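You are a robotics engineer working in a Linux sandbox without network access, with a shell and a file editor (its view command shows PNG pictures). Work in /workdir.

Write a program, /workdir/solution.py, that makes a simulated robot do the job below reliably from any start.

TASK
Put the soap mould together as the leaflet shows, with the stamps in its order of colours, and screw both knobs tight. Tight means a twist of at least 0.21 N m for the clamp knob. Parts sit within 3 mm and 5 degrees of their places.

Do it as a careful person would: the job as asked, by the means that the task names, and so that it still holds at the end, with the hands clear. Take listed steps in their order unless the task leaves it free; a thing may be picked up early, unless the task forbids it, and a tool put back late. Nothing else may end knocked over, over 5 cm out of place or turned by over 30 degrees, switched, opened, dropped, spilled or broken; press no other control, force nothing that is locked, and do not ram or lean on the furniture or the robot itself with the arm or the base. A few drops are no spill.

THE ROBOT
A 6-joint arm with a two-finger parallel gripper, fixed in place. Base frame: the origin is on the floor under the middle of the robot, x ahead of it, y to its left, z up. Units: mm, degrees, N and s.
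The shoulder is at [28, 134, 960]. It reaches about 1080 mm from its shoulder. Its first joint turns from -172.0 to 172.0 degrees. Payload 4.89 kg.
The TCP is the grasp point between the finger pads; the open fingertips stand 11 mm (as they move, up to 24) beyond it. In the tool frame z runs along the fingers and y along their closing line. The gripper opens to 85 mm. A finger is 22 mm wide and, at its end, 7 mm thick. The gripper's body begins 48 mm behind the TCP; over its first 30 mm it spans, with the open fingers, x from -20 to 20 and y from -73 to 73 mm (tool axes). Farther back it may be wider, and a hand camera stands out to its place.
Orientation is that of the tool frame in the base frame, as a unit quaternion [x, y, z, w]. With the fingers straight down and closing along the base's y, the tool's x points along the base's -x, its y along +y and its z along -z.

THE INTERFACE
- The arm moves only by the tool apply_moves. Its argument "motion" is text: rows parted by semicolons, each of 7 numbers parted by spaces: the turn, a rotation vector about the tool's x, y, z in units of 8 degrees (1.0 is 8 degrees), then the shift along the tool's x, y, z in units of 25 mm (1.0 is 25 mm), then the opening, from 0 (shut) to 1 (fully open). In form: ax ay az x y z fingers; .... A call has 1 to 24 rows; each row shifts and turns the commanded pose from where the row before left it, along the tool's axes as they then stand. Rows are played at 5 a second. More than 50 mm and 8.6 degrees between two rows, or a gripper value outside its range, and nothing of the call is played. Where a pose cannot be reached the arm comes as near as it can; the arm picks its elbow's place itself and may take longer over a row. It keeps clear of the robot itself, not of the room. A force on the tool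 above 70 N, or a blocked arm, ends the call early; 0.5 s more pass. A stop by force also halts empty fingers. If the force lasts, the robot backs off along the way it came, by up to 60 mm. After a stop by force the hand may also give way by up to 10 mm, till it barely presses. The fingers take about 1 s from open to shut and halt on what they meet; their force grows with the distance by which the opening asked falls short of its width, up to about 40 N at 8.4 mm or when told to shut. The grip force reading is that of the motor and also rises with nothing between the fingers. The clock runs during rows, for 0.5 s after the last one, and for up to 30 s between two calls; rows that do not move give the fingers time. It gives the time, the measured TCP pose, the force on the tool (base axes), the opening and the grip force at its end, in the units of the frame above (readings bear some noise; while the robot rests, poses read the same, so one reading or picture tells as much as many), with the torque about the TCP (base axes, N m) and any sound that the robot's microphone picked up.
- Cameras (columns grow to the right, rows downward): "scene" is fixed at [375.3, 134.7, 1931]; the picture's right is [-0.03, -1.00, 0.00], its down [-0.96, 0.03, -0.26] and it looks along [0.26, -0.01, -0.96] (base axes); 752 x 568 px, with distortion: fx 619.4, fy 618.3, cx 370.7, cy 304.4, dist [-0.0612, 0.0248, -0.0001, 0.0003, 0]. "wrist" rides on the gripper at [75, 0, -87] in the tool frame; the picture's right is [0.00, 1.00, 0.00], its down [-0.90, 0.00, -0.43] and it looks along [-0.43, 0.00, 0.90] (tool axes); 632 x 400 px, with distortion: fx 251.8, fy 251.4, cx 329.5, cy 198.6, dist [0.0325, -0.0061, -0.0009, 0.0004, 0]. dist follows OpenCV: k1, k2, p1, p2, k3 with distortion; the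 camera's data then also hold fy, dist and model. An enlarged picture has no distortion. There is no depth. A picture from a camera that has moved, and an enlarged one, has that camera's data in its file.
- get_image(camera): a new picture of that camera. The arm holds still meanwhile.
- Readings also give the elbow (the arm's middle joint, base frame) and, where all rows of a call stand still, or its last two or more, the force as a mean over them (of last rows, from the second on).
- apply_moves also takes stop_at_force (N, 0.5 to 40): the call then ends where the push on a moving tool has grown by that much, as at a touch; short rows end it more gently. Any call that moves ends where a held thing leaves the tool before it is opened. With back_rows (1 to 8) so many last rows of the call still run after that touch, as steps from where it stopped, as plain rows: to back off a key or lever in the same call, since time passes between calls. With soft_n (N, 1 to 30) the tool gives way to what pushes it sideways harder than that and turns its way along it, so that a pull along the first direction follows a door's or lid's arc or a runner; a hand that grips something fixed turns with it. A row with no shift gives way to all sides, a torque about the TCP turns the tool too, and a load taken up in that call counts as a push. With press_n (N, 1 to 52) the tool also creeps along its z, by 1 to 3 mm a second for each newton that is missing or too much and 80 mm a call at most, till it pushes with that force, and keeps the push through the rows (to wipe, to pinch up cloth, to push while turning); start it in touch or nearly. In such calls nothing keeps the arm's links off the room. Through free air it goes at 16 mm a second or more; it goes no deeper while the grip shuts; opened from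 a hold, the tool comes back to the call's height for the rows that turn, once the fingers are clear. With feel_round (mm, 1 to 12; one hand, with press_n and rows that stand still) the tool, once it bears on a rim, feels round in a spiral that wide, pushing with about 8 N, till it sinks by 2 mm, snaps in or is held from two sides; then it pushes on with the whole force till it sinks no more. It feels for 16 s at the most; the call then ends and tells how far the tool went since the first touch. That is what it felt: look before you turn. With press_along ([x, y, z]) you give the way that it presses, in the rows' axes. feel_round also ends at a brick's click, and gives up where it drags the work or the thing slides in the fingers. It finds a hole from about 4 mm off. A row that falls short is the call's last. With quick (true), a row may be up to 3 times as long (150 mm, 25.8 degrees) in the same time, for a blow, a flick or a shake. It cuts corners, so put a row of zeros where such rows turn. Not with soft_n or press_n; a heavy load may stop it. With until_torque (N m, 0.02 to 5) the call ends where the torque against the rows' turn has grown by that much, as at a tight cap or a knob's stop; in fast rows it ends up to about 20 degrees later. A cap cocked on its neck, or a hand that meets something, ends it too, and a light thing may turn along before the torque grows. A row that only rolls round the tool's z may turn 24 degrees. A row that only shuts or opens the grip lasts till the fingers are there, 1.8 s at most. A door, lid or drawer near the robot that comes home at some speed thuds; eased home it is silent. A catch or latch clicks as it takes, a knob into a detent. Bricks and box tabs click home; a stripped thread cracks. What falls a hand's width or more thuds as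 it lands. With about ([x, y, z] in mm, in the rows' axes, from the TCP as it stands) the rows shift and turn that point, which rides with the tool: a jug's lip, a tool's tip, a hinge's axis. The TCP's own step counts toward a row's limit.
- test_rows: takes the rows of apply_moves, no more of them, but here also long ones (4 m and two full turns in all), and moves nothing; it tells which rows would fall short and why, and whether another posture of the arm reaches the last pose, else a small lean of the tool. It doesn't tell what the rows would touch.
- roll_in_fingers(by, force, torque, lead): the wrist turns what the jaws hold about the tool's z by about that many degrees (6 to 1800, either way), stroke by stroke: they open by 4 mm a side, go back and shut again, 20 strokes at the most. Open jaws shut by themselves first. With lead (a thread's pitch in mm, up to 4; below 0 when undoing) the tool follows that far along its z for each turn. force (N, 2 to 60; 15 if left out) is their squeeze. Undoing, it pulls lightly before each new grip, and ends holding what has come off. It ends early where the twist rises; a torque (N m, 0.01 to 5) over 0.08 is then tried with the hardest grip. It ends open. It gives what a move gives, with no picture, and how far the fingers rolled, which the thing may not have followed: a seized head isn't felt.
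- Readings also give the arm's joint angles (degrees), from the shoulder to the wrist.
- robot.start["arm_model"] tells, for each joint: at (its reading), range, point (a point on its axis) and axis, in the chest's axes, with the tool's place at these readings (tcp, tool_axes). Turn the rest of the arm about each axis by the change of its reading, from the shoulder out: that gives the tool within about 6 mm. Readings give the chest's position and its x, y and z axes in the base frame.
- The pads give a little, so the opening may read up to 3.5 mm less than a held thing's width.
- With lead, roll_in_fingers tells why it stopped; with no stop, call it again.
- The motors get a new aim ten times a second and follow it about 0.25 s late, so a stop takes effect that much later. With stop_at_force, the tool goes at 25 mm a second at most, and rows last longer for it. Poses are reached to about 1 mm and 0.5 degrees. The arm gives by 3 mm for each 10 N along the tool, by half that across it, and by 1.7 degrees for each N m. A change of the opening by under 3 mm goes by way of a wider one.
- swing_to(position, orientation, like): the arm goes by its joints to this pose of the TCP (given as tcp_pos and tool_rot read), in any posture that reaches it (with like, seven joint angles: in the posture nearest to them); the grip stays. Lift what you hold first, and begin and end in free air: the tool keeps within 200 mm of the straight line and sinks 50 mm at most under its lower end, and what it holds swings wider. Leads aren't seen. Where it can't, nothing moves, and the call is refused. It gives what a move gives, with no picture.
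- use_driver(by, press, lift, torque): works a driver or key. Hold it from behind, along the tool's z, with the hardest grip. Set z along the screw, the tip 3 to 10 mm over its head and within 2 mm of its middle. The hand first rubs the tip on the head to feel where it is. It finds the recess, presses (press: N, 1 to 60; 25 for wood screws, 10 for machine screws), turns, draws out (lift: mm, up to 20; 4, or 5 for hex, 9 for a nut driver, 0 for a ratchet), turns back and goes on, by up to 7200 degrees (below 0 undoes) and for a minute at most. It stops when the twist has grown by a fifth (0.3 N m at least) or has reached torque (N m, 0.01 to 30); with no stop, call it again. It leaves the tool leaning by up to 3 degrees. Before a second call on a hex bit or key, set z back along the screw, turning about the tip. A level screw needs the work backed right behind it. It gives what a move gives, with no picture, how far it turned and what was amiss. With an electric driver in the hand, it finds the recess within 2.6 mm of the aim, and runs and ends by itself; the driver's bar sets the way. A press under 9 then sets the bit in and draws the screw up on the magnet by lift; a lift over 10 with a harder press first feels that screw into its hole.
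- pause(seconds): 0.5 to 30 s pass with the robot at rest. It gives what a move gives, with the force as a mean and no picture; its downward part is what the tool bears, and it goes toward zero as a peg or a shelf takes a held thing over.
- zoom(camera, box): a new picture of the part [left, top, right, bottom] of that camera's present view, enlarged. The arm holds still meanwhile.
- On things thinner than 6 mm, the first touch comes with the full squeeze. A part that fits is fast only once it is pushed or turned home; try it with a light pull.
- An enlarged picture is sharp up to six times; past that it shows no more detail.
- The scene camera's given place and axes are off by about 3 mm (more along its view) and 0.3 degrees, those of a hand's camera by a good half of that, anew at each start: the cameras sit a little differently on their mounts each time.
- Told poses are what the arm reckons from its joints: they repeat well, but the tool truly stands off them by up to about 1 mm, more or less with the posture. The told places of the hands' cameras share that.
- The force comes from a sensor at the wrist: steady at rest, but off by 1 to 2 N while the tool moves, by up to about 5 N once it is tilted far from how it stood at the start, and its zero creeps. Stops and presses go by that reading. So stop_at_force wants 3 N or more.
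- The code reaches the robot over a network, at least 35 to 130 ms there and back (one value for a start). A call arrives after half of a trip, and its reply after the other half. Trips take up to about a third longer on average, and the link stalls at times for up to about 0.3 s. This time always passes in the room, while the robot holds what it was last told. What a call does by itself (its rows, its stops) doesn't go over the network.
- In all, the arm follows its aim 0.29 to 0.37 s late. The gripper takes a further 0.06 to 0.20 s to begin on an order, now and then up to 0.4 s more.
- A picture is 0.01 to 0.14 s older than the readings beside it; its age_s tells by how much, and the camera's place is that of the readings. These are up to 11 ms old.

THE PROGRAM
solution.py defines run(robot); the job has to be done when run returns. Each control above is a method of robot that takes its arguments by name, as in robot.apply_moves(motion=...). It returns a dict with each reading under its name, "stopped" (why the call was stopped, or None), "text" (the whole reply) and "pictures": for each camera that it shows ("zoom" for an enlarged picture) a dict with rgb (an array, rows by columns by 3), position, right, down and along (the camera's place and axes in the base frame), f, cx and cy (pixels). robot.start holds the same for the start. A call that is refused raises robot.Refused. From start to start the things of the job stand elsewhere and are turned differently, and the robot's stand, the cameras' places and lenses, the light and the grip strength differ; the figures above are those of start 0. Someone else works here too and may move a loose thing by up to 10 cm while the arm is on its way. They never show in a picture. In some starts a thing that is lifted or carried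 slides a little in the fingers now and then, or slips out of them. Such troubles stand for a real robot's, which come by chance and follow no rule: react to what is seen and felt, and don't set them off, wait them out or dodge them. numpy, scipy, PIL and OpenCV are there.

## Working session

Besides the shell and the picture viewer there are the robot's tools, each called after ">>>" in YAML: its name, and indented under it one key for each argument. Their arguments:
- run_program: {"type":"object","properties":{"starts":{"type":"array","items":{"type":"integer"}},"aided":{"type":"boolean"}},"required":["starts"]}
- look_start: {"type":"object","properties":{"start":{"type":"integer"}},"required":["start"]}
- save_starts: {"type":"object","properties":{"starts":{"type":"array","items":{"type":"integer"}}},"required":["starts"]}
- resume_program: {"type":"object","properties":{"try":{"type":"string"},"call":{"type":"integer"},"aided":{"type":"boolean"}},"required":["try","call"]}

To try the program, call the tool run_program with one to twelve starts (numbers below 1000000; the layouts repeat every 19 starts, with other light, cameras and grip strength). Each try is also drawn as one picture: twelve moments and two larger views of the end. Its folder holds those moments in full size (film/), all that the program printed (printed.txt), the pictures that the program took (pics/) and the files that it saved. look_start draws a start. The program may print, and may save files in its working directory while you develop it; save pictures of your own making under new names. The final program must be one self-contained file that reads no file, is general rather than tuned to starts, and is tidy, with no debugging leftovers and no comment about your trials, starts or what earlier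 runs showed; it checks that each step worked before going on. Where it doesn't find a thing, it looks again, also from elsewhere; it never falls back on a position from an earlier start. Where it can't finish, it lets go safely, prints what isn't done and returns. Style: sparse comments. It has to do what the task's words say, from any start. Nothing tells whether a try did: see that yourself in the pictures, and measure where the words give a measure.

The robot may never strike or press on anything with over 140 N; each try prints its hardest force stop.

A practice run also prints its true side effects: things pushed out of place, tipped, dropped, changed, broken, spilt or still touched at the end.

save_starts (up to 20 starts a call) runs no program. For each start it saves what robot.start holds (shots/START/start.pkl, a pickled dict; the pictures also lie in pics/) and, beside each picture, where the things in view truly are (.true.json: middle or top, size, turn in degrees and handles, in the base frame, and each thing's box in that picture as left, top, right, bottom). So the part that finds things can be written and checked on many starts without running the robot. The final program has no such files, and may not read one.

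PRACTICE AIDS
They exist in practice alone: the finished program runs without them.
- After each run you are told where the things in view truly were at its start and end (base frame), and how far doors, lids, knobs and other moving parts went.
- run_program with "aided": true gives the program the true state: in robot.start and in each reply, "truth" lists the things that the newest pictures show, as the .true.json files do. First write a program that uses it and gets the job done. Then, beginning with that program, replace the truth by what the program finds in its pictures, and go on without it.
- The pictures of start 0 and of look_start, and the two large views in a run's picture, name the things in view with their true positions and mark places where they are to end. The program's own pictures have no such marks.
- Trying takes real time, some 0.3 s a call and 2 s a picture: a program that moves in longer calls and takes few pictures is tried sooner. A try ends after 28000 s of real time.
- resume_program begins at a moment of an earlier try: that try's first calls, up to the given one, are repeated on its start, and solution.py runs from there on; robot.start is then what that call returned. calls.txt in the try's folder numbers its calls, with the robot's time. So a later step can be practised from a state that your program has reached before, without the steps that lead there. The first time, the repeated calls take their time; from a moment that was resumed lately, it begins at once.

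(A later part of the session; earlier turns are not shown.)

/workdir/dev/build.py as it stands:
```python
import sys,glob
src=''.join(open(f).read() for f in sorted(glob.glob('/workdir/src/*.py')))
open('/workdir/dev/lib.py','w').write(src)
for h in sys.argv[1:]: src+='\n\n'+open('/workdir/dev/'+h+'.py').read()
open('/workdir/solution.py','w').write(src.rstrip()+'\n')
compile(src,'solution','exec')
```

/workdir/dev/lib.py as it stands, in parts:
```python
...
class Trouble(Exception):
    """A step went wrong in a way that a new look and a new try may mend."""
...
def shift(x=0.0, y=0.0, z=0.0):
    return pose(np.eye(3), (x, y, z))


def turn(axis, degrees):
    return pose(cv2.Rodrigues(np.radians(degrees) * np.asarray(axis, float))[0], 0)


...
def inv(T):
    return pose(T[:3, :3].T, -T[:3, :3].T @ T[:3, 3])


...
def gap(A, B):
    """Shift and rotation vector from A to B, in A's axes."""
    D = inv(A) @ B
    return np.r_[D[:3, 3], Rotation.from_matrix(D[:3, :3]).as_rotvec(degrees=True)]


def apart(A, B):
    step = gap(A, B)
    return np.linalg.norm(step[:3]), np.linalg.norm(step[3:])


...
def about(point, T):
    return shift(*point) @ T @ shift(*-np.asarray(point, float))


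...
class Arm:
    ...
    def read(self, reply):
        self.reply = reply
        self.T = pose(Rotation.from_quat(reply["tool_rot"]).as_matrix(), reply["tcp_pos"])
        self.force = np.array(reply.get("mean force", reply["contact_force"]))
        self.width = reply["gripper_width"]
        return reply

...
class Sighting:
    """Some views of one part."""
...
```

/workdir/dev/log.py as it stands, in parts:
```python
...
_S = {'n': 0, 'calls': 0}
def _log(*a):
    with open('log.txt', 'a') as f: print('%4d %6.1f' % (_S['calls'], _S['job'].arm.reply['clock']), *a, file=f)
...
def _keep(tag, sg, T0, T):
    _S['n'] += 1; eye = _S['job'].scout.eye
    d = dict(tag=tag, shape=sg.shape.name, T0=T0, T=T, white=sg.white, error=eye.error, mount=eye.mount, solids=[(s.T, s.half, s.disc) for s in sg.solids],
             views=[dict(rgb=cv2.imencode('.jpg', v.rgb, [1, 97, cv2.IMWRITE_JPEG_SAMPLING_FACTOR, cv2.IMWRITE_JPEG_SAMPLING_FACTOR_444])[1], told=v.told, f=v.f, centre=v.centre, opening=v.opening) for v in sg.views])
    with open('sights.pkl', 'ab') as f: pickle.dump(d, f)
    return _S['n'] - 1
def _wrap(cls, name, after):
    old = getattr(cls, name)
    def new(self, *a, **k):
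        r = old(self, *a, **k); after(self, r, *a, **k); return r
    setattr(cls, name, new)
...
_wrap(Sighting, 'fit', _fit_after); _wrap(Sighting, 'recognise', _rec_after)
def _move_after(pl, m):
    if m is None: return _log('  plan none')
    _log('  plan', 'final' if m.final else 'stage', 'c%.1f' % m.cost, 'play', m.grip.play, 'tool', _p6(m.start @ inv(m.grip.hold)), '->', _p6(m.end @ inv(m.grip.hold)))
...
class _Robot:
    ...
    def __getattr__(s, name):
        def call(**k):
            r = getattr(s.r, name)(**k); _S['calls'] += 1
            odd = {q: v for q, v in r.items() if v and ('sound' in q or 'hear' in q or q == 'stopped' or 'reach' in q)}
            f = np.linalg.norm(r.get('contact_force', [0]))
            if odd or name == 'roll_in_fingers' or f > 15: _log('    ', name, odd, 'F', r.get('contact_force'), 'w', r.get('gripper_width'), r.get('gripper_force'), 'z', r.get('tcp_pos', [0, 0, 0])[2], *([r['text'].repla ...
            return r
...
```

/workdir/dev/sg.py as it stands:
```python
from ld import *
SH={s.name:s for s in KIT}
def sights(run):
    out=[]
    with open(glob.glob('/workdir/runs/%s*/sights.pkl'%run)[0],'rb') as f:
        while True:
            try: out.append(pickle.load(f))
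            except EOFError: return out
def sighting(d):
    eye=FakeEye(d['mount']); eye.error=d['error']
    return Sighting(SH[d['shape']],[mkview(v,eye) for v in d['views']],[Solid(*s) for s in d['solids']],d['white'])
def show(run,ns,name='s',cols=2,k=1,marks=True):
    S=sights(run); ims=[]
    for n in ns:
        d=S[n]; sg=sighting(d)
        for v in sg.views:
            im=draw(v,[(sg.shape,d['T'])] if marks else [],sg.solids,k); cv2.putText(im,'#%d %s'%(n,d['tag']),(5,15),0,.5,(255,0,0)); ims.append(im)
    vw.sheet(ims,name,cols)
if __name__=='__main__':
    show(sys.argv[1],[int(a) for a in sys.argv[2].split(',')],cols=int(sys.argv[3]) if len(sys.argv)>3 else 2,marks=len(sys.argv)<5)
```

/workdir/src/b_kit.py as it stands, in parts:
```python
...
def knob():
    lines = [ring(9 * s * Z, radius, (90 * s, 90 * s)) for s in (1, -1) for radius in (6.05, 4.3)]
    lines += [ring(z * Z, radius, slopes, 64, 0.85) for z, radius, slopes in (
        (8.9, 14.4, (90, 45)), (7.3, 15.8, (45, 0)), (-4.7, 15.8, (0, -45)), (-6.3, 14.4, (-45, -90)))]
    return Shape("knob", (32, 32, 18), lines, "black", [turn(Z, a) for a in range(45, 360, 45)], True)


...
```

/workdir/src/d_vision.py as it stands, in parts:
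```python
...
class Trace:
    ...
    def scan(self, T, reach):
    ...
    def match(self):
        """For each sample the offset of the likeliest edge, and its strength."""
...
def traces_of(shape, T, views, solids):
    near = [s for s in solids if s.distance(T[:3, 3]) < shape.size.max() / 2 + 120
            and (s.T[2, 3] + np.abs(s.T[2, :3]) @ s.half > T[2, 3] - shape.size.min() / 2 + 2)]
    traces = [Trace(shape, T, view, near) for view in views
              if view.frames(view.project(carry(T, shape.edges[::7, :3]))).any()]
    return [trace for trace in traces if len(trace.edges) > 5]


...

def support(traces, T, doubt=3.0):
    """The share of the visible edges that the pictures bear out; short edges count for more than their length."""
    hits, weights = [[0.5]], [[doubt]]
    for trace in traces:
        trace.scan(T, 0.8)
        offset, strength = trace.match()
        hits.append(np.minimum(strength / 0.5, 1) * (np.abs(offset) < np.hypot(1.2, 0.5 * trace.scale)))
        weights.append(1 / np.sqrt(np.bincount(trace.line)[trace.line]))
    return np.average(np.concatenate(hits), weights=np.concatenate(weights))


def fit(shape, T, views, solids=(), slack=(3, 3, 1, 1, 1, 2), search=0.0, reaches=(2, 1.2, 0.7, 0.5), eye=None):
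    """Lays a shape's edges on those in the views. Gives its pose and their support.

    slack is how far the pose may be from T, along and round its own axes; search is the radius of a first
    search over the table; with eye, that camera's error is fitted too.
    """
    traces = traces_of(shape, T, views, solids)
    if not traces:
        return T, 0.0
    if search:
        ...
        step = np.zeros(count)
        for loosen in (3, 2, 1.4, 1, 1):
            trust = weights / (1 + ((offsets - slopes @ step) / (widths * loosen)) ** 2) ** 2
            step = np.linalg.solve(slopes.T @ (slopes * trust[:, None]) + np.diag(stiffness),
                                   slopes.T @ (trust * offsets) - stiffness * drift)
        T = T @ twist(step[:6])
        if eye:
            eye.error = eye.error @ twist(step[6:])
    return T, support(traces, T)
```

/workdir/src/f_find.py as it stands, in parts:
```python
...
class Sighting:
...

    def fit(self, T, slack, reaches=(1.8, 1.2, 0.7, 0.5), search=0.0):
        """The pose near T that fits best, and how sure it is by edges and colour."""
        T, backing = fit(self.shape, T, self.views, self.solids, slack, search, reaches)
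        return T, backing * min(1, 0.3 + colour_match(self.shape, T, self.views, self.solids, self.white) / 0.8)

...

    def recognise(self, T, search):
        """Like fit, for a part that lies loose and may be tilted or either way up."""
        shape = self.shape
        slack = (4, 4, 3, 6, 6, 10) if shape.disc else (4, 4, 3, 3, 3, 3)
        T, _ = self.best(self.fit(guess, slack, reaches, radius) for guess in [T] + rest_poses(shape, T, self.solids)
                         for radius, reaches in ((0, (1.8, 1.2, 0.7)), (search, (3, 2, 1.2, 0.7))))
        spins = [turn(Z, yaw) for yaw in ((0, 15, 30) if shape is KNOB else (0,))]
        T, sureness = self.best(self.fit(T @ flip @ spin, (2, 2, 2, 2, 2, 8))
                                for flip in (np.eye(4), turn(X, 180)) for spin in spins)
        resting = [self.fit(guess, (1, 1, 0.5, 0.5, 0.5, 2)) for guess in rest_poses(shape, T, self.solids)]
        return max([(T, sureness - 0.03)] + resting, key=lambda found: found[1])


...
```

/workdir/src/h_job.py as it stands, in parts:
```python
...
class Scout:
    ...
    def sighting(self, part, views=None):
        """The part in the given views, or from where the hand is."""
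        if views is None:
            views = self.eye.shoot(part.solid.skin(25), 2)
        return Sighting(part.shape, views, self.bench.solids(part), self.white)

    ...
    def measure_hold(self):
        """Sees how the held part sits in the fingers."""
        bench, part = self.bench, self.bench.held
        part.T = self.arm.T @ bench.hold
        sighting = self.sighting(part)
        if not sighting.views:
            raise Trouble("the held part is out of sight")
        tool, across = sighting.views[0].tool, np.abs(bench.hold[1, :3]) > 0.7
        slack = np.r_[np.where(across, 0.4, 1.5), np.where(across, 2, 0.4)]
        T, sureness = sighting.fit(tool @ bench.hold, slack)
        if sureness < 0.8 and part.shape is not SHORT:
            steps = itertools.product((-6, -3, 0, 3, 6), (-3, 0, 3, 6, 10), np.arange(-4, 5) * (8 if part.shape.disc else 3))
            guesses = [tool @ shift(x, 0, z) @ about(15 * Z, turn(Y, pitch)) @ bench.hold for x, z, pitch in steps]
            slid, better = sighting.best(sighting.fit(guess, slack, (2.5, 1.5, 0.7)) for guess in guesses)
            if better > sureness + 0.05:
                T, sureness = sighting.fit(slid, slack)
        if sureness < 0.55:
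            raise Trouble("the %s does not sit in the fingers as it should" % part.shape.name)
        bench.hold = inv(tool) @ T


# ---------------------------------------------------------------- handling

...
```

View /workdir/v/s.png

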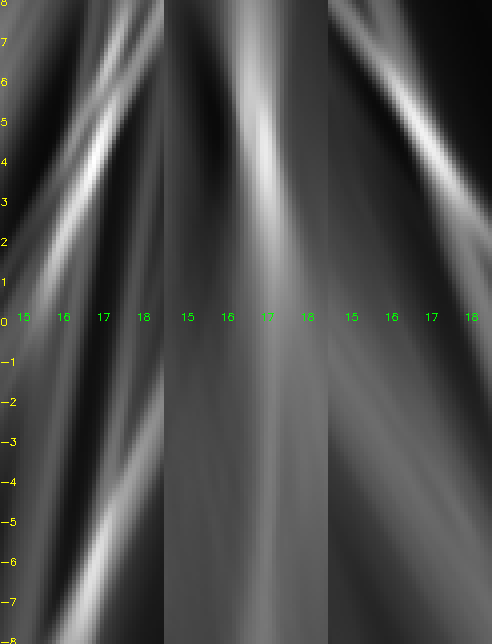

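```bash
cd /workdir; python - <<'EOF'
s=open('src/b_kit.py').read()
s=s.replace("64, 0.85) for z, radius, slopes in (","64, 0.96) for z, radius, slopes in (").replace("(8.9, 14.4, (90, 45)), (7.3, 15.8, (45, 0)), (-4.7, 15.8, (0, -45)), (-6.3, 14.4, (-45, -90))","(8.9, 14.6, (90, 45)), (7.3, 16, (45, 0)), (-4.7, 16, (0, -45)), (-6.3, 14.6, (-45, -90))")
open('src/b_kit.py','w').write(s)
s=open('src/d_vision.py').read()
a=s.index('def support('); b=s.index('def fit(')
s=s[:a]+'''def tally(traces, T):
    """How much edge the pictures bear out, and how much is in sight; short edges count for more than their length."""
    found = total = 0.0
    for trace in traces:
        trace.scan(T, 0.8)
        offset, strength = trace.match()
        hits = np.minimum(strength / 0.5, 1) * (np.abs(offset) < np.hypot(1.2, 0.5 * trace.scale))
        weights = 1 / np.sqrt(np.bincount(trace.line)[trace.line])
        found, total = found + hits @ weights, total + weights.sum()
    return found, total


'''+s[b:]
s=s.replace("    return T, support(traces, T)\n","    found, total = tally(traces, T)\n    return T, (found + 1.5) / (total + 3)\n").replace("Gives its pose and their support.","Gives its pose and the share of them that is borne out.")
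open('src/d_vision.py','w').write(s)
s=open('src/f_find.py').read()
s=s.replace('''    def recognise(self, T, search):''','''    def evidence(self, T):
        found, total = tally(traces_of(self.shape, T, self.views, self.solids), T)
        return found - 0.3 * total

    def held(self, hold):
        """How a part that sat like this sits in the fingers now, and how sure that is."""
        shape, tool, across = self.shape, self.views[0].tool, np.abs(hold[1, :3]) > 0.7

        def fit_from(guess, give, reaches=(2.5, 1.5, 0.7, 0.5)):
            slack = np.r_[np.where(across, 0.5, give), np.where(across, 1.3 * give, 0.5)]
            return fit(shape, guess, self.views, self.solids, slack, 0, reaches)

        T, sureness = fit_from(tool @ hold, 1, (1.8, 1.2, 0.7, 0.5))
        guesses = [T]
        if sureness < 0.88:
            pitches = np.arange(-4, 5) * (8 if shape.disc else 4)
            guesses += [tool @ shift(x, 0, z) @ about(15 * Z, turn(Y, pitch)) @ hold
                        for x, z, pitch in itertools.product((-8, -4, 0, 4, 8), (-4, 0, 4, 8, 12), pitches)]
            guesses = sorted((fit_from(guess, 4, (2.5, 1.2))[0] for guess in guesses), key=self.evidence)[-6:] + [T]
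        slid, better = max((fit_from(guess, 8) for guess in guesses), key=lambda found: self.evidence(found[0]))
        gain = self.evidence(slid) - self.evidence(T)
        if gain > 1 or gain > 0 and max(apart(T, slid)) > 2.5:
            T, sureness = slid, better
        return inv(tool) @ T, sureness

    def recognise(self, T, search):''')
open('src/f_find.py','w').write(s)
s=open('src/h_job.py').read()
a=s.index("        tool, across = sighting.views[0].tool"); b=s.index("# ---------------------------------------------------------------- handling")
s=s[:a]+'''        hold, sureness = sighting.held(bench.hold)
        if sureness < 0.6:
            raise Trouble("the %s does not sit in the fingers as it should" % part.shape.name)
        bench.hold = hold


'''+s[b:]
open('src/h_job.py','w').write(s)
s=open('dev/log.py').read()
s=s.replace("def _move_after(","""def _held_after(sg, r, hold):
    tool = sg.views[0].tool; D = r[0] @ inv(hold); d = np.r_[r[0][:3, 3] - hold[:3, 3], gap(np.eye(4), D)[3:]]
    _log('  hold#%d' % _keep('hold', sg, tool @ hold, tool @ r[0]), d, '%.2f' % r[1], 'w', _S['job'].arm.width, 'SLID' * bool(np.abs(d).max() > 1.8))
_wrap(Sighting, 'held', _held_after)
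def _move_after(""")
s=s.replace("if odd or name == 'roll_in_fingers' or f > 15:","if odd or f > 15:")
open('dev/log.py','w').write(s)
EOF
grep -n "support(" src/*.py; python dev/build.py log
cat > dev/tmp.py <<'EOF'
from sg import *
def t(run,ns,H=None):
  S=sights(run)
  for n in ns:
    sg=sighting(S[n]); tool=sg.views[0].tool; H0=inv(tool)@S[n]['T0'] if H is None else H; t0=time.time()
    T,s=sg.held(H0); print(run,n,sg.shape.name,T[:3,3]-H0[:3,3],gap(np.eye(4),T@inv(H0))[3:],round(s,2),'%.1fs'%(time.time()-t0))
t('020',(27,29,42,44),shift(-.2,0,17.4)@turn(Y,180))
t('019',(67,68,70,72,76,77,79,81,83,86,87,89,91,93),shift(30,-.8,28.3)@turn(Y,180))
S=sights('019'); t('019',[n for n in range(66) if S[n]['tag']=='measure_hold'][::2]); t('020',(17,18,22))
EOF
./py dev/tmp.py
```

```text
020 27 knob [ 0.77 -0.84 -0.3 ] [-0.14  2.13 -0.02] 0.95 0.1s
020 29 knob [ 0.66 -0.82 -0.17] [-0.18  2.04  0.03] 0.93 0.1s
020 42 knob [ 0.69 -0.87 -0.26] [-0.21  0.4   0.03] 0.95 0.1s
020 44 knob [ 0.7  -0.86 -0.24] [-0.23  0.44  0.05] 0.94 0.1s
019 67 short divider [ 0.02 -0.06 -0.2 ] [-0.02  0.08  0.04] 0.92 0.0s
019 68 short divider [ 0.01 -0.07  0.05] [-0.03 -0.09  0.05] 0.92 0.0s
019 70 short divider [ 2.78 -0.36 -9.66] [ 0.82 13.49 -0.07] 0.93 3.2s
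019 72 short divider [ 2.63 -0.08 -6.44] [0.07 7.93 0.03] 0.9 3.3s
019 76 short divider [ 0.02 -0.08 -0.19] [-0.03  0.11  0.07] 0.92 0.0s
019 77 short divider [-0.01 -0.07  0.05] [-0.02 -0.19  0.02] 0.92 0.0s
019 79 short divider [ 6.59 -0.44 -6.77] [ 1.04 21.48 -0.15] 0.92 3.5s
019 81 short divider [ -7.04  -0.54 -15.2 ] [ 1.22 27.69 -0.19] 0.88 3.3s
019 83 short divider [  2.21  -0.44 -16.45] [ 1.04 23.24 -0.05] 0.93 3.3s
019 86 short divider [-0.07 -0.11 -0.4 ] [-0.04 -0.05  0.04] 0.92 0.0s
019 87 short divider [-0.12 -0.11 -0.2 ] [-0.04 -0.3   0.04] 0.92 0.0s
019 89 short divider [-1.17 -0.41 -6.84] [ 0.88 12.1  -0.06] 0.93 3.2s
019 91 short divider [ -5.2   -0.34 -15.27] [ 0.45 13.9   0.25] 0.91 3.1s
019 93 short divider [ -0.96  -0.3  -11.35] [ 0.91 17.48 -0.1 ] 0.93 3.3s
019 2 pink stamp [ 0.25 -0.71 -0.05] [ 0.06 -0.81  0.01] 0.87 2.2s
019 7 yellow stamp [-0.94 -0.73  1.19] [ 0.01  4.26 -0.  ] 0.86 2.3s
019 12 blue stamp [ 0.55 -0.81  0.99] [ 0.02  0.62 -0.  ] 0.89 0.0s
019 17 green stamp [ 0.21 -0.77  0.38] [ 0.   -0.45 -0.  ] 0.89 0.0s
019 22 blue stamp [ 0.02 -0.69  0.17] [-0.08 -0.32 -0.02] 0.88 0.0s
019 27 green stamp [ 0.21 -0.71  0.19] [-0.08 -0.58  0.  ] 0.89 0.0s
019 32 pink stamp [ 0.1  -0.83  0.91] [-0.04  1.24 -0.  ] 0.89 0.0s
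019 37 yellow stamp [-0.24 -0.73  0.99] [0.07 0.07 0.  ] 0.89 0.0s
019 42 mould side [ 0.29 -0.56  0.12] [-0.21 -0.35 -0.  ] 0.93 0.0s
019 47 mould side [ 0.28 -0.61  0.06] [-0.24 -0.3  -0.08] 0.93 0.1s
019 52 mould end [-1.08 -0.74 -0.17] [-0.2   0.22 -0.04] 0.94 0.0s
019 57 mould end [ 0.09 -0.8  -0.2 ] [-0.33  0.18 -0.06] 0.94 0.0s
019 62 long divider [ 0.02 -0.9  -0.01] [-0.17 -0.29  0.05] 0.92 0.0s
020 17 clamp bar [ 0.5  -0.82  0.21] [-0.07  0.15  0.16] 0.91 0.0s
020 18 clamp bar [-0.39 -0.12  0.26] [-0.02  0.14  0.09] 0.9 0.0s
020 22 clamp bar [-0.2  -0.79  0.38] [-0.09  0.29  0.03] 0.93 0.0s
```

```bash
cd /workdir
python dev/build.py log
```

```text
(no output)
```

>>> run_program:
  starts: [38,39,40,41,42,43,44,45,46,47,49,54]

```text
start 38: the program ran to its end; ended at 1216 s after 712 calls; force stops 0; side effects: none; picture: runs/021_start38/film.png
truly, at the start (base frame, mm): mould side middle [689.0, 108.0, 771.0], turned 89.0 degrees; mould end middle [726.0, 628.0, 765.0], turned 55.0 degrees; clamp bar middle [815.0, -225.0, 759.0], turned -90.0 degrees; mould side middle [615.0, 125.0, 771.0], turned -90.0 degrees; mould end middle [853.0, 543.0, 769.0], turned 94.0 degrees; clamp bar middle [900.0, -338.0, 751.0], turned 134.0 degrees; long divider middle [755.0, 427.0, 769.0], turned 0.0 degrees; short divider middle [755.0, 466.0, 769.0], turned 0.0 degrees; short divider middle [755.0, 505.0, 769.0], turned 0.0 degrees; short divider middle [755.0, 544.0, 769.0], turned 0.0 degrees; flower stamp middle [801.0, -147.0, 755.0], turned 61.0 degrees; star stamp middle [651.0, -426.0, 746.0], turned -119.0 degrees; ring stamp middle [579.0, -259.0, 755.0], turned -43.0 degrees; pearl stamp middle [1020.0, -183.0, 746.0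], turned -11.0 degrees; ring stamp middle [601.0, -173.0, 755.0], turned 128.0 degrees; pearl stamp middle [720.0, -399.0, 746.0], turned -21.0 degrees
truly, at the end (base frame, mm): mould side middle [893.0, 125.0, 784.0], turned 90.0 degrees; mould end middle [815.0, 248.0, 787.0], turned 180.0 degrees; clamp bar middle [815.0, -225.0, 759.0], turned -90.0 degrees; mould side middle [737.0, 125.0, 784.0], turned -90.0 degrees; mould end middle [815.0, 2.0, 787.0], turned 0.0 degrees; clamp bar middle [900.0, -339.0, 751.0], turned 134.0 degrees; long divider middle [815.0, 125.0, 787.0], turned -90.0 degrees; short divider middle [815.0, 125.0, 787.0], turned 0.0 degrees; short divider middle [616.0, -334.0, 816.0], turned 114.0 degrees; short divider middle [816.0, 185.0, 787.0], turned 0.0 degrees; flower stamp middle [852.0, 216.0, 773.0], turned 76.0 degrees; star stamp middle [778.0, 36.0, 773.0], turned -89.0 degrees; ring stamp middle [778.0, 215.0, 773.0], turned 2.0 degrees; pearl stamp middle [852.0, 36.0, 773.0], turned -70.0 degrees; ring stamp middle [852.0, 95.0, 773.0], turned 170.0 degrees; pearl stamp middle [778.0, 156.0, 773.0], turned 24.0 degrees
the fingers met something beside the mould end; trying again
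the fingers met something beside the mould end; trying again
the move ended early: stopped in row 11: the held thing left the tool; the commanded pose is now the measured one; trying again
the fingers did not close on the short divider; trying again
a short divider is not where it was; trying again
the fingers did not close on the short divider; trying again
the fingers did not close on the short divider; trying again
the fingers did not close on the short divider; trying again
the fingers did not close on the short divider; trying again
a short divider is not where it was; trying again
there is no clear way for the hand; trying again
there is no clear way for the hand; trying again
there is no clear way for the hand; trying again
there is no clear way for the hand; trying again
there is no clear way for the hand; trying again
there is no clear way for the hand; trying again
Stopped: the short divider could not be fitted.
Stopped: there is no clear way for the hand.
Not done: short divider, clamp bar, clamp bar, knob, knob.

start 39: the program ran to its end; ended at 1310 s after 744 calls; force stops 0; side effects: none; picture: runs/021_start39/film.png
truly, at the start (base frame, mm): mould side middle [517.0, 325.0, 771.0], turned -90.0 degrees; mould end middle [605.0, 540.0, 769.0], turned 0.0 degrees; clamp bar middle [665.0, -25.0, 759.0], turned -90.0 degrees; mould side middle [465.0, 325.0, 771.0], turned -90.0 degrees; mould end middle [605.0, 584.0, 769.0], turned 0.0 degrees; clamp bar middle [643.0, -177.0, 755.0], turned -154.0 degrees; long divider middle [605.0, 627.0, 769.0], turned 0.0 degrees; short divider middle [605.0, 666.0, 769.0], turned 0.0 degrees; short divider middle [605.0, 705.0, 769.0], turned 0.0 degrees; short divider middle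 [605.0, 744.0, 769.0], turned 0.0 degrees; flower stamp middle [840.0, -156.0, 746.0], turned -116.0 degrees; star stamp middle [442.0, 108.0, 755.0], turned 147.0 degrees; ring stamp middle [426.0, -60.0, 755.0], turned -179.0 degrees; pearl stamp middle [620.0, 99.0, 755.0], turned -97.0 degrees; ring stamp middle [430.0, 2.0, 755.0], turned 123.0 degrees; pearl stamp middle [413.0, 283.0, 751.0], turned 115.0 degrees
truly, at the end (base frame, mm): mould side middle [743.0, 325.0, 784.0], turned 90.0 degrees; mould end middle [664.0, 448.0, 787.0], turned 180.0 degrees; clamp bar middle [665.0, -25.0, 759.0], turned -90.0 degrees; mould side middle [581.0, 325.0, 785.0], turned -90.0 degrees; mould end middle [663.0, 202.0, 787.0], turned 0.0 degrees; clamp bar middle [643.0, -178.0, 755.0], turned -154.0 degrees; long divider middle [663.0, 325.0, 787.0], turned 90.0 degrees; short divider middle [664.0, 325.0, 787.0], turned 0.0 degrees; short divider middle [664.0, 385.0, 787.0], turned 0.0 degrees; short divider middle [793.0, -158.0, 742.0], turned 9.0 degrees; flower stamp middle [628.0, 295.0, 773.0], turned -86.0 degrees; star stamp middle [627.0, 235.0, 773.0], turned 162.0 degrees; ring stamp middle [627.0, 415.0, 773.0], turned -119.0 degrees; pearl stamp middle [701.0, 235.0, 773.0], turned -82.0 degrees; ring stamp middle [701.0, 295.0, 773.0], turned 152.0 degrees; pearl stamp middle [628.0, 355.0, 773.0], turned 101.0 degrees
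the short divider does not go in; trying again
a short divider is not where it was; trying again
the fingers did not close on the short divider; trying again
a short divider is not where it was; trying again
the fingers did not close on the short divider; trying again
a short divider is not where it was; trying again
a short divider is not where it was; trying again
the fingers did not close on the short divider; trying again
a short divider is not where it was; trying again
the move ended early: stopped in row 4: the held thing left the tool; the commanded pose is now the measured one; trying again
the fingers did not close on the short divider; trying again
a short divider is not where it was; trying again
the fingers did not close on the short divider; trying again
a short divider is not where it was; trying again
Stopped: the short divider could not be fitted.
Not done: short divider, clamp bar, clamp bar, knob, knob.

start 40: the simulator could not run this start; take another

start 41: the simulator could not run this start; take another

start 42: the simulator could not run this start; take another

start 43: the simulator could not run this start; take another

start 44: the simulator could not run this start; take another

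start 45: the program ran to its end; ended at 1353 s after 804 calls; force stops 0; side effects: none; picture: runs/021_start45/film.png
truly, at the start (base frame, mm): mould side middle [617.0, 275.0, 771.0], turned -90.0 degrees; mould end middle [705.0, 490.0, 769.0], turned 0.0 degrees; clamp bar middle [765.0, -75.0, 759.0], turned -90.0 degrees; mould side middle [565.0, 275.0, 771.0], turned -90.0 degrees; mould end middle [705.0, 534.0, 769.0], turned 0.0 degrees; clamp bar middle [682.0, -234.0, 755.0], turned -176.0 degrees; long divider middle [705.0, 577.0, 769.0], turned 0.0 degrees; short divider middle [705.0, 616.0, 769.0], turned 0.0 degrees; short divider middle [705.0, 655.0, 769.0], turned 0.0 degrees; short divider middle [705.0, 694.0, 769.0], turned 0.0 degrees; flower stamp middle [522.0, 40.0, 754.0], turned 14.0 degrees; star stamp middle [526.0, -153.0, 755.0], turned 165.0 degrees; ring stamp middle [645.0, 58.0, 755.0], turned -64.0 degrees; pearl stamp middle [732.0, -14.0, 755.0], turned 48.0 degrees; ring stamp middle [602.0, -173.0, 755.0], turned 149.0 degrees; pearl stamp middle [774.0, 53.0, 755.0], turned -40.0 degrees
truly, at the end (base frame, mm): mould side middle [844.0, 275.0, 784.0], turned 90.0 degrees; mould end middle [766.0, 398.0, 787.0], turned -180.0 degrees; clamp bar middle [765.0, -75.0, 759.0], turned -90.0 degrees; mould side middle [656.0, 274.0, 766.0], turned -90.0 degrees; mould end middle [766.0, 151.0, 787.0], turned 0.0 degrees; clamp bar middle [682.0, -235.0, 755.0], turned -176.0 degrees; long divider middle [781.0, 274.0, 809.0], turned 88.0 degrees; short divider middle [586.0, 342.0, 751.0], turned 89.0 degrees; short divider middle [741.0, 25.0, 769.0], turned 0.0 degrees; short divider middle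 [617.0, 81.0, 770.0], turned -134.0 degrees; flower stamp middle [802.0, 364.0, 773.0], turned 25.0 degrees; star stamp middle [728.0, 184.0, 773.0], turned -165.0 degrees; ring stamp middle [802.0, 244.0, 773.0], turned -33.0 degrees; pearl stamp middle [729.0, 304.0, 773.0], turned 78.0 degrees; ring stamp middle [728.0, 364.0, 773.0], turned -166.0 degrees; pearl stamp middle [802.0, 185.0, 773.0], turned -25.0 degrees
the short divider does not go in; trying again
the short divider does not go in; trying again
the short divider does not go in; trying again
a short divider is not where it was; trying again
the fingers did not close on the short divider; trying again
a short divider is not where it was; trying again
a short divider is not where it was; trying again
a short divider is not where it was; trying again
there is no room to grip a short divider; trying again
a short divider is not where it was; trying again
a short divider is not where it was; trying again
a short divider is not where it was; trying again
a short divider is not where it was; trying again
Stopped: the short divider could not be fitted.
Not done: short divider, short divider, short divider, clamp bar, clamp bar, knob, knob.

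start 46: the program ran to its end; ended at 1904 s after 910 calls; force stops 0; side effects: none; picture: runs/021_start46/film.png
truly, at the start (base frame, mm): mould side middle [667.0, 125.0, 771.0], turned -90.0 degrees; mould end middle [755.0, 340.0, 769.0], turned 0.0 degrees; clamp bar middle [815.0, -225.0, 759.0], turned -90.0 degrees; mould side middle [619.0, 221.0, 771.0], turned -85.0 degrees; mould end middle [748.0, 625.0, 765.0], turned 49.0 degrees; clamp bar middle [815.0, -291.0, 759.0], turned -90.0 degrees; long divider middle [755.0, 427.0, 769.0], turned 0.0 degrees; short divider middle [755.0, 466.0, 769.0], turned 0.0 degrees; short divider middle [755.0, 505.0, 769.0], turned 0.0 degrees; short divider middle [755.0, 544.0, 769.0], turned 0.0 degrees; flower stamp middle [741.0, -161.0, 755.0], turned -143.0 degrees; star stamp middle [541.0, 19.0, 746.0], turned 107.0 degrees; ring stamp middle [571.0, -382.0, 746.0], turned -6.0 degrees; pearl stamp middle [653.0, -301.0, 755.0], turned 13.0 degrees; ring stamp middle [869.0, -85.0, 755.0], turned -2.0 degrees; pearl stamp middle [649.0, -65.0, 755.0], turned -10.0 degrees
truly, at the end (base frame, mm): mould side middle [893.0, 125.0, 784.0], turned 90.0 degrees; mould end middle [815.0, 249.0, 787.0], turned 180.0 degrees; clamp bar middle [815.0, 264.0, 809.0], turned 90.0 degrees; mould side middle [737.0, 126.0, 784.0], turned -90.0 degrees; mould end middle [815.0, 2.0, 787.0], turned 0.0 degrees; clamp bar middle [815.0, -14.0, 809.0], turned -90.0 degrees; long divider middle [815.0, 125.0, 787.0], turned -90.0 degrees; short divider middle [815.0, 125.0, 787.0], turned 0.0 degrees; short divider middle [815.0, 65.0, 787.0], turned 180.0 degrees; short divider middle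 [815.0, 185.0, 787.0], turned 0.0 degrees; flower stamp middle [852.0, 215.0, 773.0], turned -114.0 degrees; star stamp middle [778.0, 35.0, 773.0], turned 107.0 degrees; ring stamp middle [778.0, 215.0, 773.0], turned 39.0 degrees; pearl stamp middle [852.0, 35.0, 773.0], turned 58.0 degrees; ring stamp middle [852.0, 95.0, 773.0], turned -2.0 degrees; pearl stamp middle [778.0, 155.0, 773.0], turned 17.0 degrees
the fingers did not close on the green stamp; trying again
a green stamp is not where it was; trying again
the short divider does not go in; trying again
the clamp bar does not go in; trying again
the clamp bar does not go in; trying again
the clamp bar does not go in; trying again
The mould is together and both knobs are tight.

start 47: the program ran to its end; ended at 1228 s after 752 calls; force stops 0; side effects: none; picture: runs/021_start47/film.png
truly, at the start (base frame, mm): mould side middle [430.0, 364.0, 771.0], turned 88.0 degrees; mould end middle [605.0, 540.0, 769.0], turned 0.0 degrees; clamp bar middle [665.0, -25.0, 759.0], turned -90.0 degrees; mould side middle [493.0, 258.0, 771.0], turned 91.0 degrees; mould end middle [605.0, 584.0, 769.0], turned 0.0 degrees; clamp bar middle [713.0, -97.0, 755.0], turned 82.0 degrees; long divider middle [605.0, 627.0, 769.0], turned 0.0 degrees; short divider middle [605.0, 666.0, 769.0], turned 0.0 degrees; short divider middle [605.0, 705.0, 769.0], turned 0.0 degrees; short divider middle [605.0, 744.0, 769.0], turned 0.0 degrees; flower stamp middle [621.0, -222.0, 746.0], turned -90.0 degrees; star stamp middle [420.0, -47.0, 754.0], turned 100.0 degrees; ring stamp middle [416.0, -124.0, 752.0], turned 50.0 degrees; pearl stamp middle [793.0, 52.0, 752.0], turned -26.0 degrees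; ring stamp middle [394.0, 151.0, 746.0], turned -116.0 degrees; pearl stamp middle [482.0, -197.0, 746.0], turned 18.0 degrees
truly, at the end (base frame, mm): mould side middle [587.0, 324.0, 784.0], turned -90.0 degrees; mould end middle [665.0, 447.0, 787.0], turned 180.0 degrees; clamp bar middle [665.0, -25.0, 759.0], turned -90.0 degrees; mould side middle [743.0, 324.0, 784.0], turned 90.0 degrees; mould end middle [664.0, 201.0, 787.0], turned 0.0 degrees; clamp bar middle [714.0, -98.0, 755.0], turned 82.0 degrees; long divider middle [509.0, 402.0, 751.0], turned 90.0 degrees; short divider middle [605.0, 666.0, 769.0], turned 0.0 degrees; short divider middle [605.0, 705.0, 769.0], turned 0.0 degrees; short divider middle [605.0, 744.0, 769.0], turned 0.0 degrees; flower stamp middle [628.0, 294.0, 773.0], turned -45.0 degrees; star stamp middle [628.0, 234.0, 773.0], turned 160.0 degrees; ring stamp middle [628.0, 415.0, 773.0], turned 91.0 degrees; pearl stamp middle [702.0, 235.0, 773.0], turned 6.0 degrees; ring stamp middle [702.0, 294.0, 773.0], turned -120.0 degrees; pearl stamp middle [628.0, 355.0, 773.0], turned 78.0 degrees
the long divider does not go in; trying again
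a long divider is not where it was; trying again
the long divider has left the fingers; trying again
a long divider is not where it was; trying again
the fingers did not close on the long divider; trying again
a long divider is not where it was; trying again
the fingers did not close on the long divider; trying again
a long divider is not where it was; trying again
the fingers did not close on the long divider; trying again
Stopped: the long divider could not be fitted.
Not done: long divider, short divider, short divider, short divider, clamp bar, clamp bar, knob, knob.

start 49: the program ran to its end; ended at 1431 s after 649 calls; force stops 0; side effects: none; picture: runs/021_start49/film.png
truly, at the start (base frame, mm): mould side middle [386.0, 333.0, 771.0], turned 91.0 degrees; mould end middle [591.0, 491.0, 769.0], turned -180.0 degrees; clamp bar middle [662.0, -10.0, 759.0], turned 3.0 degrees; mould side middle [415.0, 275.0, 771.0], turned -90.0 degrees; mould end middle [555.0, 534.0, 769.0], turned 0.0 degrees; clamp bar middle [624.0, -282.0, 750.0], turned 47.0 degrees; long divider middle [555.0, 577.0, 769.0], turned 0.0 degrees; short divider middle [555.0, 616.0, 769.0], turned 0.0 degrees; short divider middle [555.0, 655.0, 769.0], turned 0.0 degrees; short divider middle [555.0, 694.0, 769.0], turned 0.0 degrees; flower stamp middle [743.0, -42.0, 752.0], turned 8.0 degrees; star stamp middle [386.0, -224.0, 746.0], turned 119.0 degrees; ring stamp middle [427.0, -142.0, 755.0], turned -173.0 degrees; pearl stamp middle [722.0, 28.0, 755.0], turned -149.0 degrees; ring stamp middle [357.0, 38.0, 746.0], turned 61.0 degrees; pearl stamp middle [470.0, -218.0, 746.0], turned 77.0 degrees
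truly, at the end (base frame, mm): mould side middle [537.0, 275.0, 784.0], turned -90.0 degrees; mould end middle [615.0, 398.0, 787.0], turned 180.0 degrees; clamp bar middle [615.0, 415.0, 809.0], turned 90.0 degrees; mould side middle [693.0, 275.0, 784.0], turned 90.0 degrees; mould end middle [615.0, 152.0, 787.0], turned 0.0 degrees; clamp bar middle [615.0, 136.0, 809.0], turned 90.0 degrees; long divider middle [615.0, 275.0, 787.0], turned 90.0 degrees; short divider middle [615.0, 275.0, 787.0], turned 0.0 degrees; short divider middle [615.0, 335.0, 787.0], turned 0.0 degrees; short divider middle [615.0, 215.0, 787.0], turned 0.0 degrees; flower stamp middle [578.0, 245.0, 773.0], turned 37.0 degrees; star stamp middle [578.0, 185.0, 773.0], turned 180.0 degrees; ring stamp middle [578.0, 365.0, 773.0], turned -99.0 degrees; pearl stamp middle [652.0, 185.0, 773.0], turned -134.0 degrees; ring stamp middle [652.0, 245.0, 773.0], turned 76.0 degrees; pearl stamp middle [578.0, 305.0, 773.0], turned 138.0 degrees
a knob is not where it was; trying again
The mould is together and both knobs are tight.

start 54: the simulator could not run this start; take another
```

```bash
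cd /workdir
free -g; ls -d runs/021*; for s in 40 41 42 43 44 54; do tail -n 2 runs/021_start$s/log.txt 2>/dev/null | cut -c1-150; done; for s in 38 39 45 46 47 49; do echo == $s; grep -n "SLID\|left the tool" runs/021_start$s/log.txt | cut -c1-140 | head -12; done
```

```text
               total        used        free      shared  buff/cache   available
Mem:               3           0           3           0           0           3
Swap:              0           0           0
runs/021_start38
runs/021_start39
runs/021_start40
runs/021_start41
runs/021_start42
runs/021_start43
runs/021_start44
runs/021_start45
runs/021_start46
runs/021_start47
runs/021_start49
runs/021_start54
  24   18.6 cal [713.7 275.4 765.5] [0.06, 0.1, -0.0] -0.0 [0.41, -0.46, -4.89, -0.07, 0.16, 0.08]
  57   37.3 cal [713.6 275.4 766. ] [0.02, 0.03, -0.0] -0.02 [0.59, -0.64, -5.33, -0.15, 0.12, 0.07]
  24   18.6 cal [765.6 174.8 765. ] [0.0, 0.19, -0.0] -0.32 [0.75, -1.1, 0.31, -0.1, -0.06, 0.17]
  57   36.4 cal [765.6 174.8 765.5] [0.03, 0.09, -0.0] -0.02 [0.0, -1.46, -0.24, -0.22, 0.09, -0.08]
  24   18.8 cal [714.6 273.9 766.3] [0.05, -0.01, 0.0] -0.05 [0.43, -0.07, -4.59, 0.03, 0.15, -0.02]
  57   38.2 cal [714.6 273.9 766.3] [0.06, -0.04, 0.0] -0.06 [0.49, -0.17, -4.62, 0.01, 0.14, -0.01]
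  24   20.4 cal [714.5 173.9 766.1] [-0.07, 0.11, 0.0] -0.02 [0.02, 0.13, 2.35, 0.09, -0.14, -0.25]
  57   41.7 cal [714.5 173.9 766.3] [-0.02, 0.07, 0.0] -0.04 [-0.23, -0.1, 2.23, 0.03, -0.09, -0.2]
  24   18.3 cal [616.8 324.9 767.3] [-0.01, -0.05, -0.0] 0.19 [0.0, 0.61, 4.94, -0.07, 0.0, -0.23]
  57   36.8 cal [616.8 324.9 766.8] [0.02, -0.02, 0.0] -0.02 [0.28, 0.6, 5.35, -0.04, -0.06, -0.04]
  24   18.6 cal [663.7 274.1 767. ] [-0.08, 0.13, 0.0] -0.17 [0.79, -0.62, -3.58, -0.02, -0.11, 0.12]
  57   36.6 cal [663.7 274.1 767.1] [-0.03, 0.09, 0.0] -0.03 [0.23, -0.91, -3.67, -0.09, -0.0, 0.02]
== 38
106: 388  651.7   hold#61 [ 7.7  1.2  9.9 -0.8  0.3 -0.3] 0.93 w 10.0 SLID
107: 392  665.1   hold#62 [ 2.5  0.2  3.6  0.4 -0.3  0.2] 0.94 w 10.0 SLID
136: 501  840.9      apply_moves {'stopped': 'stopped in row 11: the held thing left the tool; the commanded pose is now the measured one', 
137: 501  844.8 TROUBLE the move ended early: stopped in row 11: the held thing left the tool; the commanded pose is now the measured one
145: 537  888.4   hold#87 [-1.   0.9  3.5  0.6  5.7  0. ] 0.89 w 4.0 SLID
146: 540  897.5   hold#88 [-0.9  0.1  5.6 -0.4  2.4  0.1] 0.81 w 4.0 SLID
== 39
119: 419  672.7   hold#72 [-0.8  1.   2.5  0.2  5.  -0.1] 0.90 w 4.2 SLID
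120: 422  680.8   hold#73 [-1.2  0.2  8.  -0.4  4.7  0. ] 0.84 w 4.2 SLID
129: 448  731.2   hold#78 [-6.6  0.1  4.8 -0.5  5.3  0.1] 0.81 w 4.2 SLID
134: 459  761.0   hold#79 [-2.2 -0.1 -0.2  0.1  1.2  0. ] 0.84 w 4.2 SLID
191: 667 1159.0      apply_moves {'stopped': 'stopped in row 4: the held thing left the tool; the commanded pose is now the measured one'} F
192: 667 1161.1 TROUBLE the move ended early: stopped in row 4: the held thing left the tool; the commanded pose is now the measured one
== 45
7:  73   62.1   hold#2 [ 1.7 -1.1 -1.4  0.2  4.6 -0. ] 0.89 w 33.8 SLID
80: 304  444.1   hold#47 [-1.9 -1.1 -0.2 -0.4  0.1  0.1] 0.94 w 12.2 SLID
88: 333  496.6   hold#52 [-1.9 -0.9 -0.6 -0.2  0.6  0.1] 0.93 w 9.9 SLID
112: 421  642.8   hold#67 [ 0.3 -1.   0.1 -0.1  4.1  0. ] 0.90 w 4.2 SLID
113: 424  651.1   hold#68 [-1.3  0.   8.4  0.2  5.5 -0.1] 0.80 w 4.2 SLID
129: 459  743.9   hold#71 [-5.5 -0.   5.9  0.2  0.5 -0.1] 0.85 w 4.2 SLID
137: 485  787.4   hold#75 [-1.4  0.   8.6  0.2  9.7 -0.1] 0.81 w 4.2 SLID
142: 496  815.6   hold#76 [-3.1  0.2  6.7 -0.1  7.5 -0.1] 0.86 w 4.2 SLID
147: 507  844.6   hold#77 [-2.7 -0.2 -1.7  0.4 -7.5 -0. ] 0.91 w 4.2 SLID
153: 520  879.8   hold#78 [-0.1  0.2 11.4 -0.3  7.9  0. ] 0.85 w 4.2 SLID
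165: 559  953.8   hold#83 [-5.3  0.2  0.6  0.1 -5.3 -0.2] 0.90 w 4.2 SLID
170: 570  981.2   hold#84 [-5.9 -0.   6.4  0.5  4.4 -0.2] 0.82 w 4.2 SLID
== 46
129: 472  724.0   hold#79 [ 3.3 -1.1 -2.  -0.2  0.4  0.1] 0.91 w 3.9 SLID
181: 649 1075.8   hold#101 [ 0.2  0.  -0.2  0.  -2.2  0.1] 0.86 w 36.1 SLID
190: 686 1143.3   hold#106 [-0.1  0.1  0.1  0.  -1.8  0. ] 0.88 w 36.1 SLID
206: 752 1273.0   hold#113 [-0.2  0.  -0.  -0.  -2.  -0.2] 0.87 w 36.1 SLID
== 47
72: 273  418.9   hold#42 [ 2.1  1.2 -0.1  0.5  0.   0. ] 0.95 w 12.0 SLID
80: 300  458.2   hold#47 [ 2.3  1.1 -0.2  0.5  0.3  0. ] 0.93 w 12.0 SLID
88: 327  513.8   hold#52 [ 2.7  1.  -0.4  0.4  0.2  0.1] 0.90 w 9.9 SLID
89: 331  528.7   hold#53 [-1.1  0.1  6.6 -0.  -1.   0. ] 0.89 w 9.9 SLID
97: 356  573.3   hold#58 [-1.8  0.1  2.4  0.  -1.2  0. ] 0.94 w 9.9 SLID
110: 396  646.6   hold#64 [-0.5 -0.1  6.5  0.1 -3.9  0. ] 0.94 w 3.9 SLID
115: 407  677.3   hold#65 [-3.5 -0.1  3.7  0.1  5.1  0.2] 0.87 w 3.9 SLID
121: 420  712.7   hold#66 [11.1 -0.  -6.2  0.1 17.4  0.2] 0.91 w 3.9 SLID
125: 442  748.5   hold#69 [ 0.2  1.4 -6.6 -0.4  0.1 -0.2] 0.93 w 3.9 SLID
131: 466  793.3   hold#73 [-0.7  1.1  3.1  0.7  1.4  0.3] 0.89 w 3.9 SLID
142: 517  862.7   hold#82 [2.1 1.3 1.  0.1 0.2 0.2] 0.95 w 39.9 SLID
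147: 545  912.6   hold#86 [-0.7  1.  10.8  0.5  3.   0.1] 0.90 w 3.9 SLID
== 49
109: 401  677.9   hold#64 [ 0.8 -0.  -5.8  0.   9.9 -0. ] 0.97 w 4.0 SLID
```

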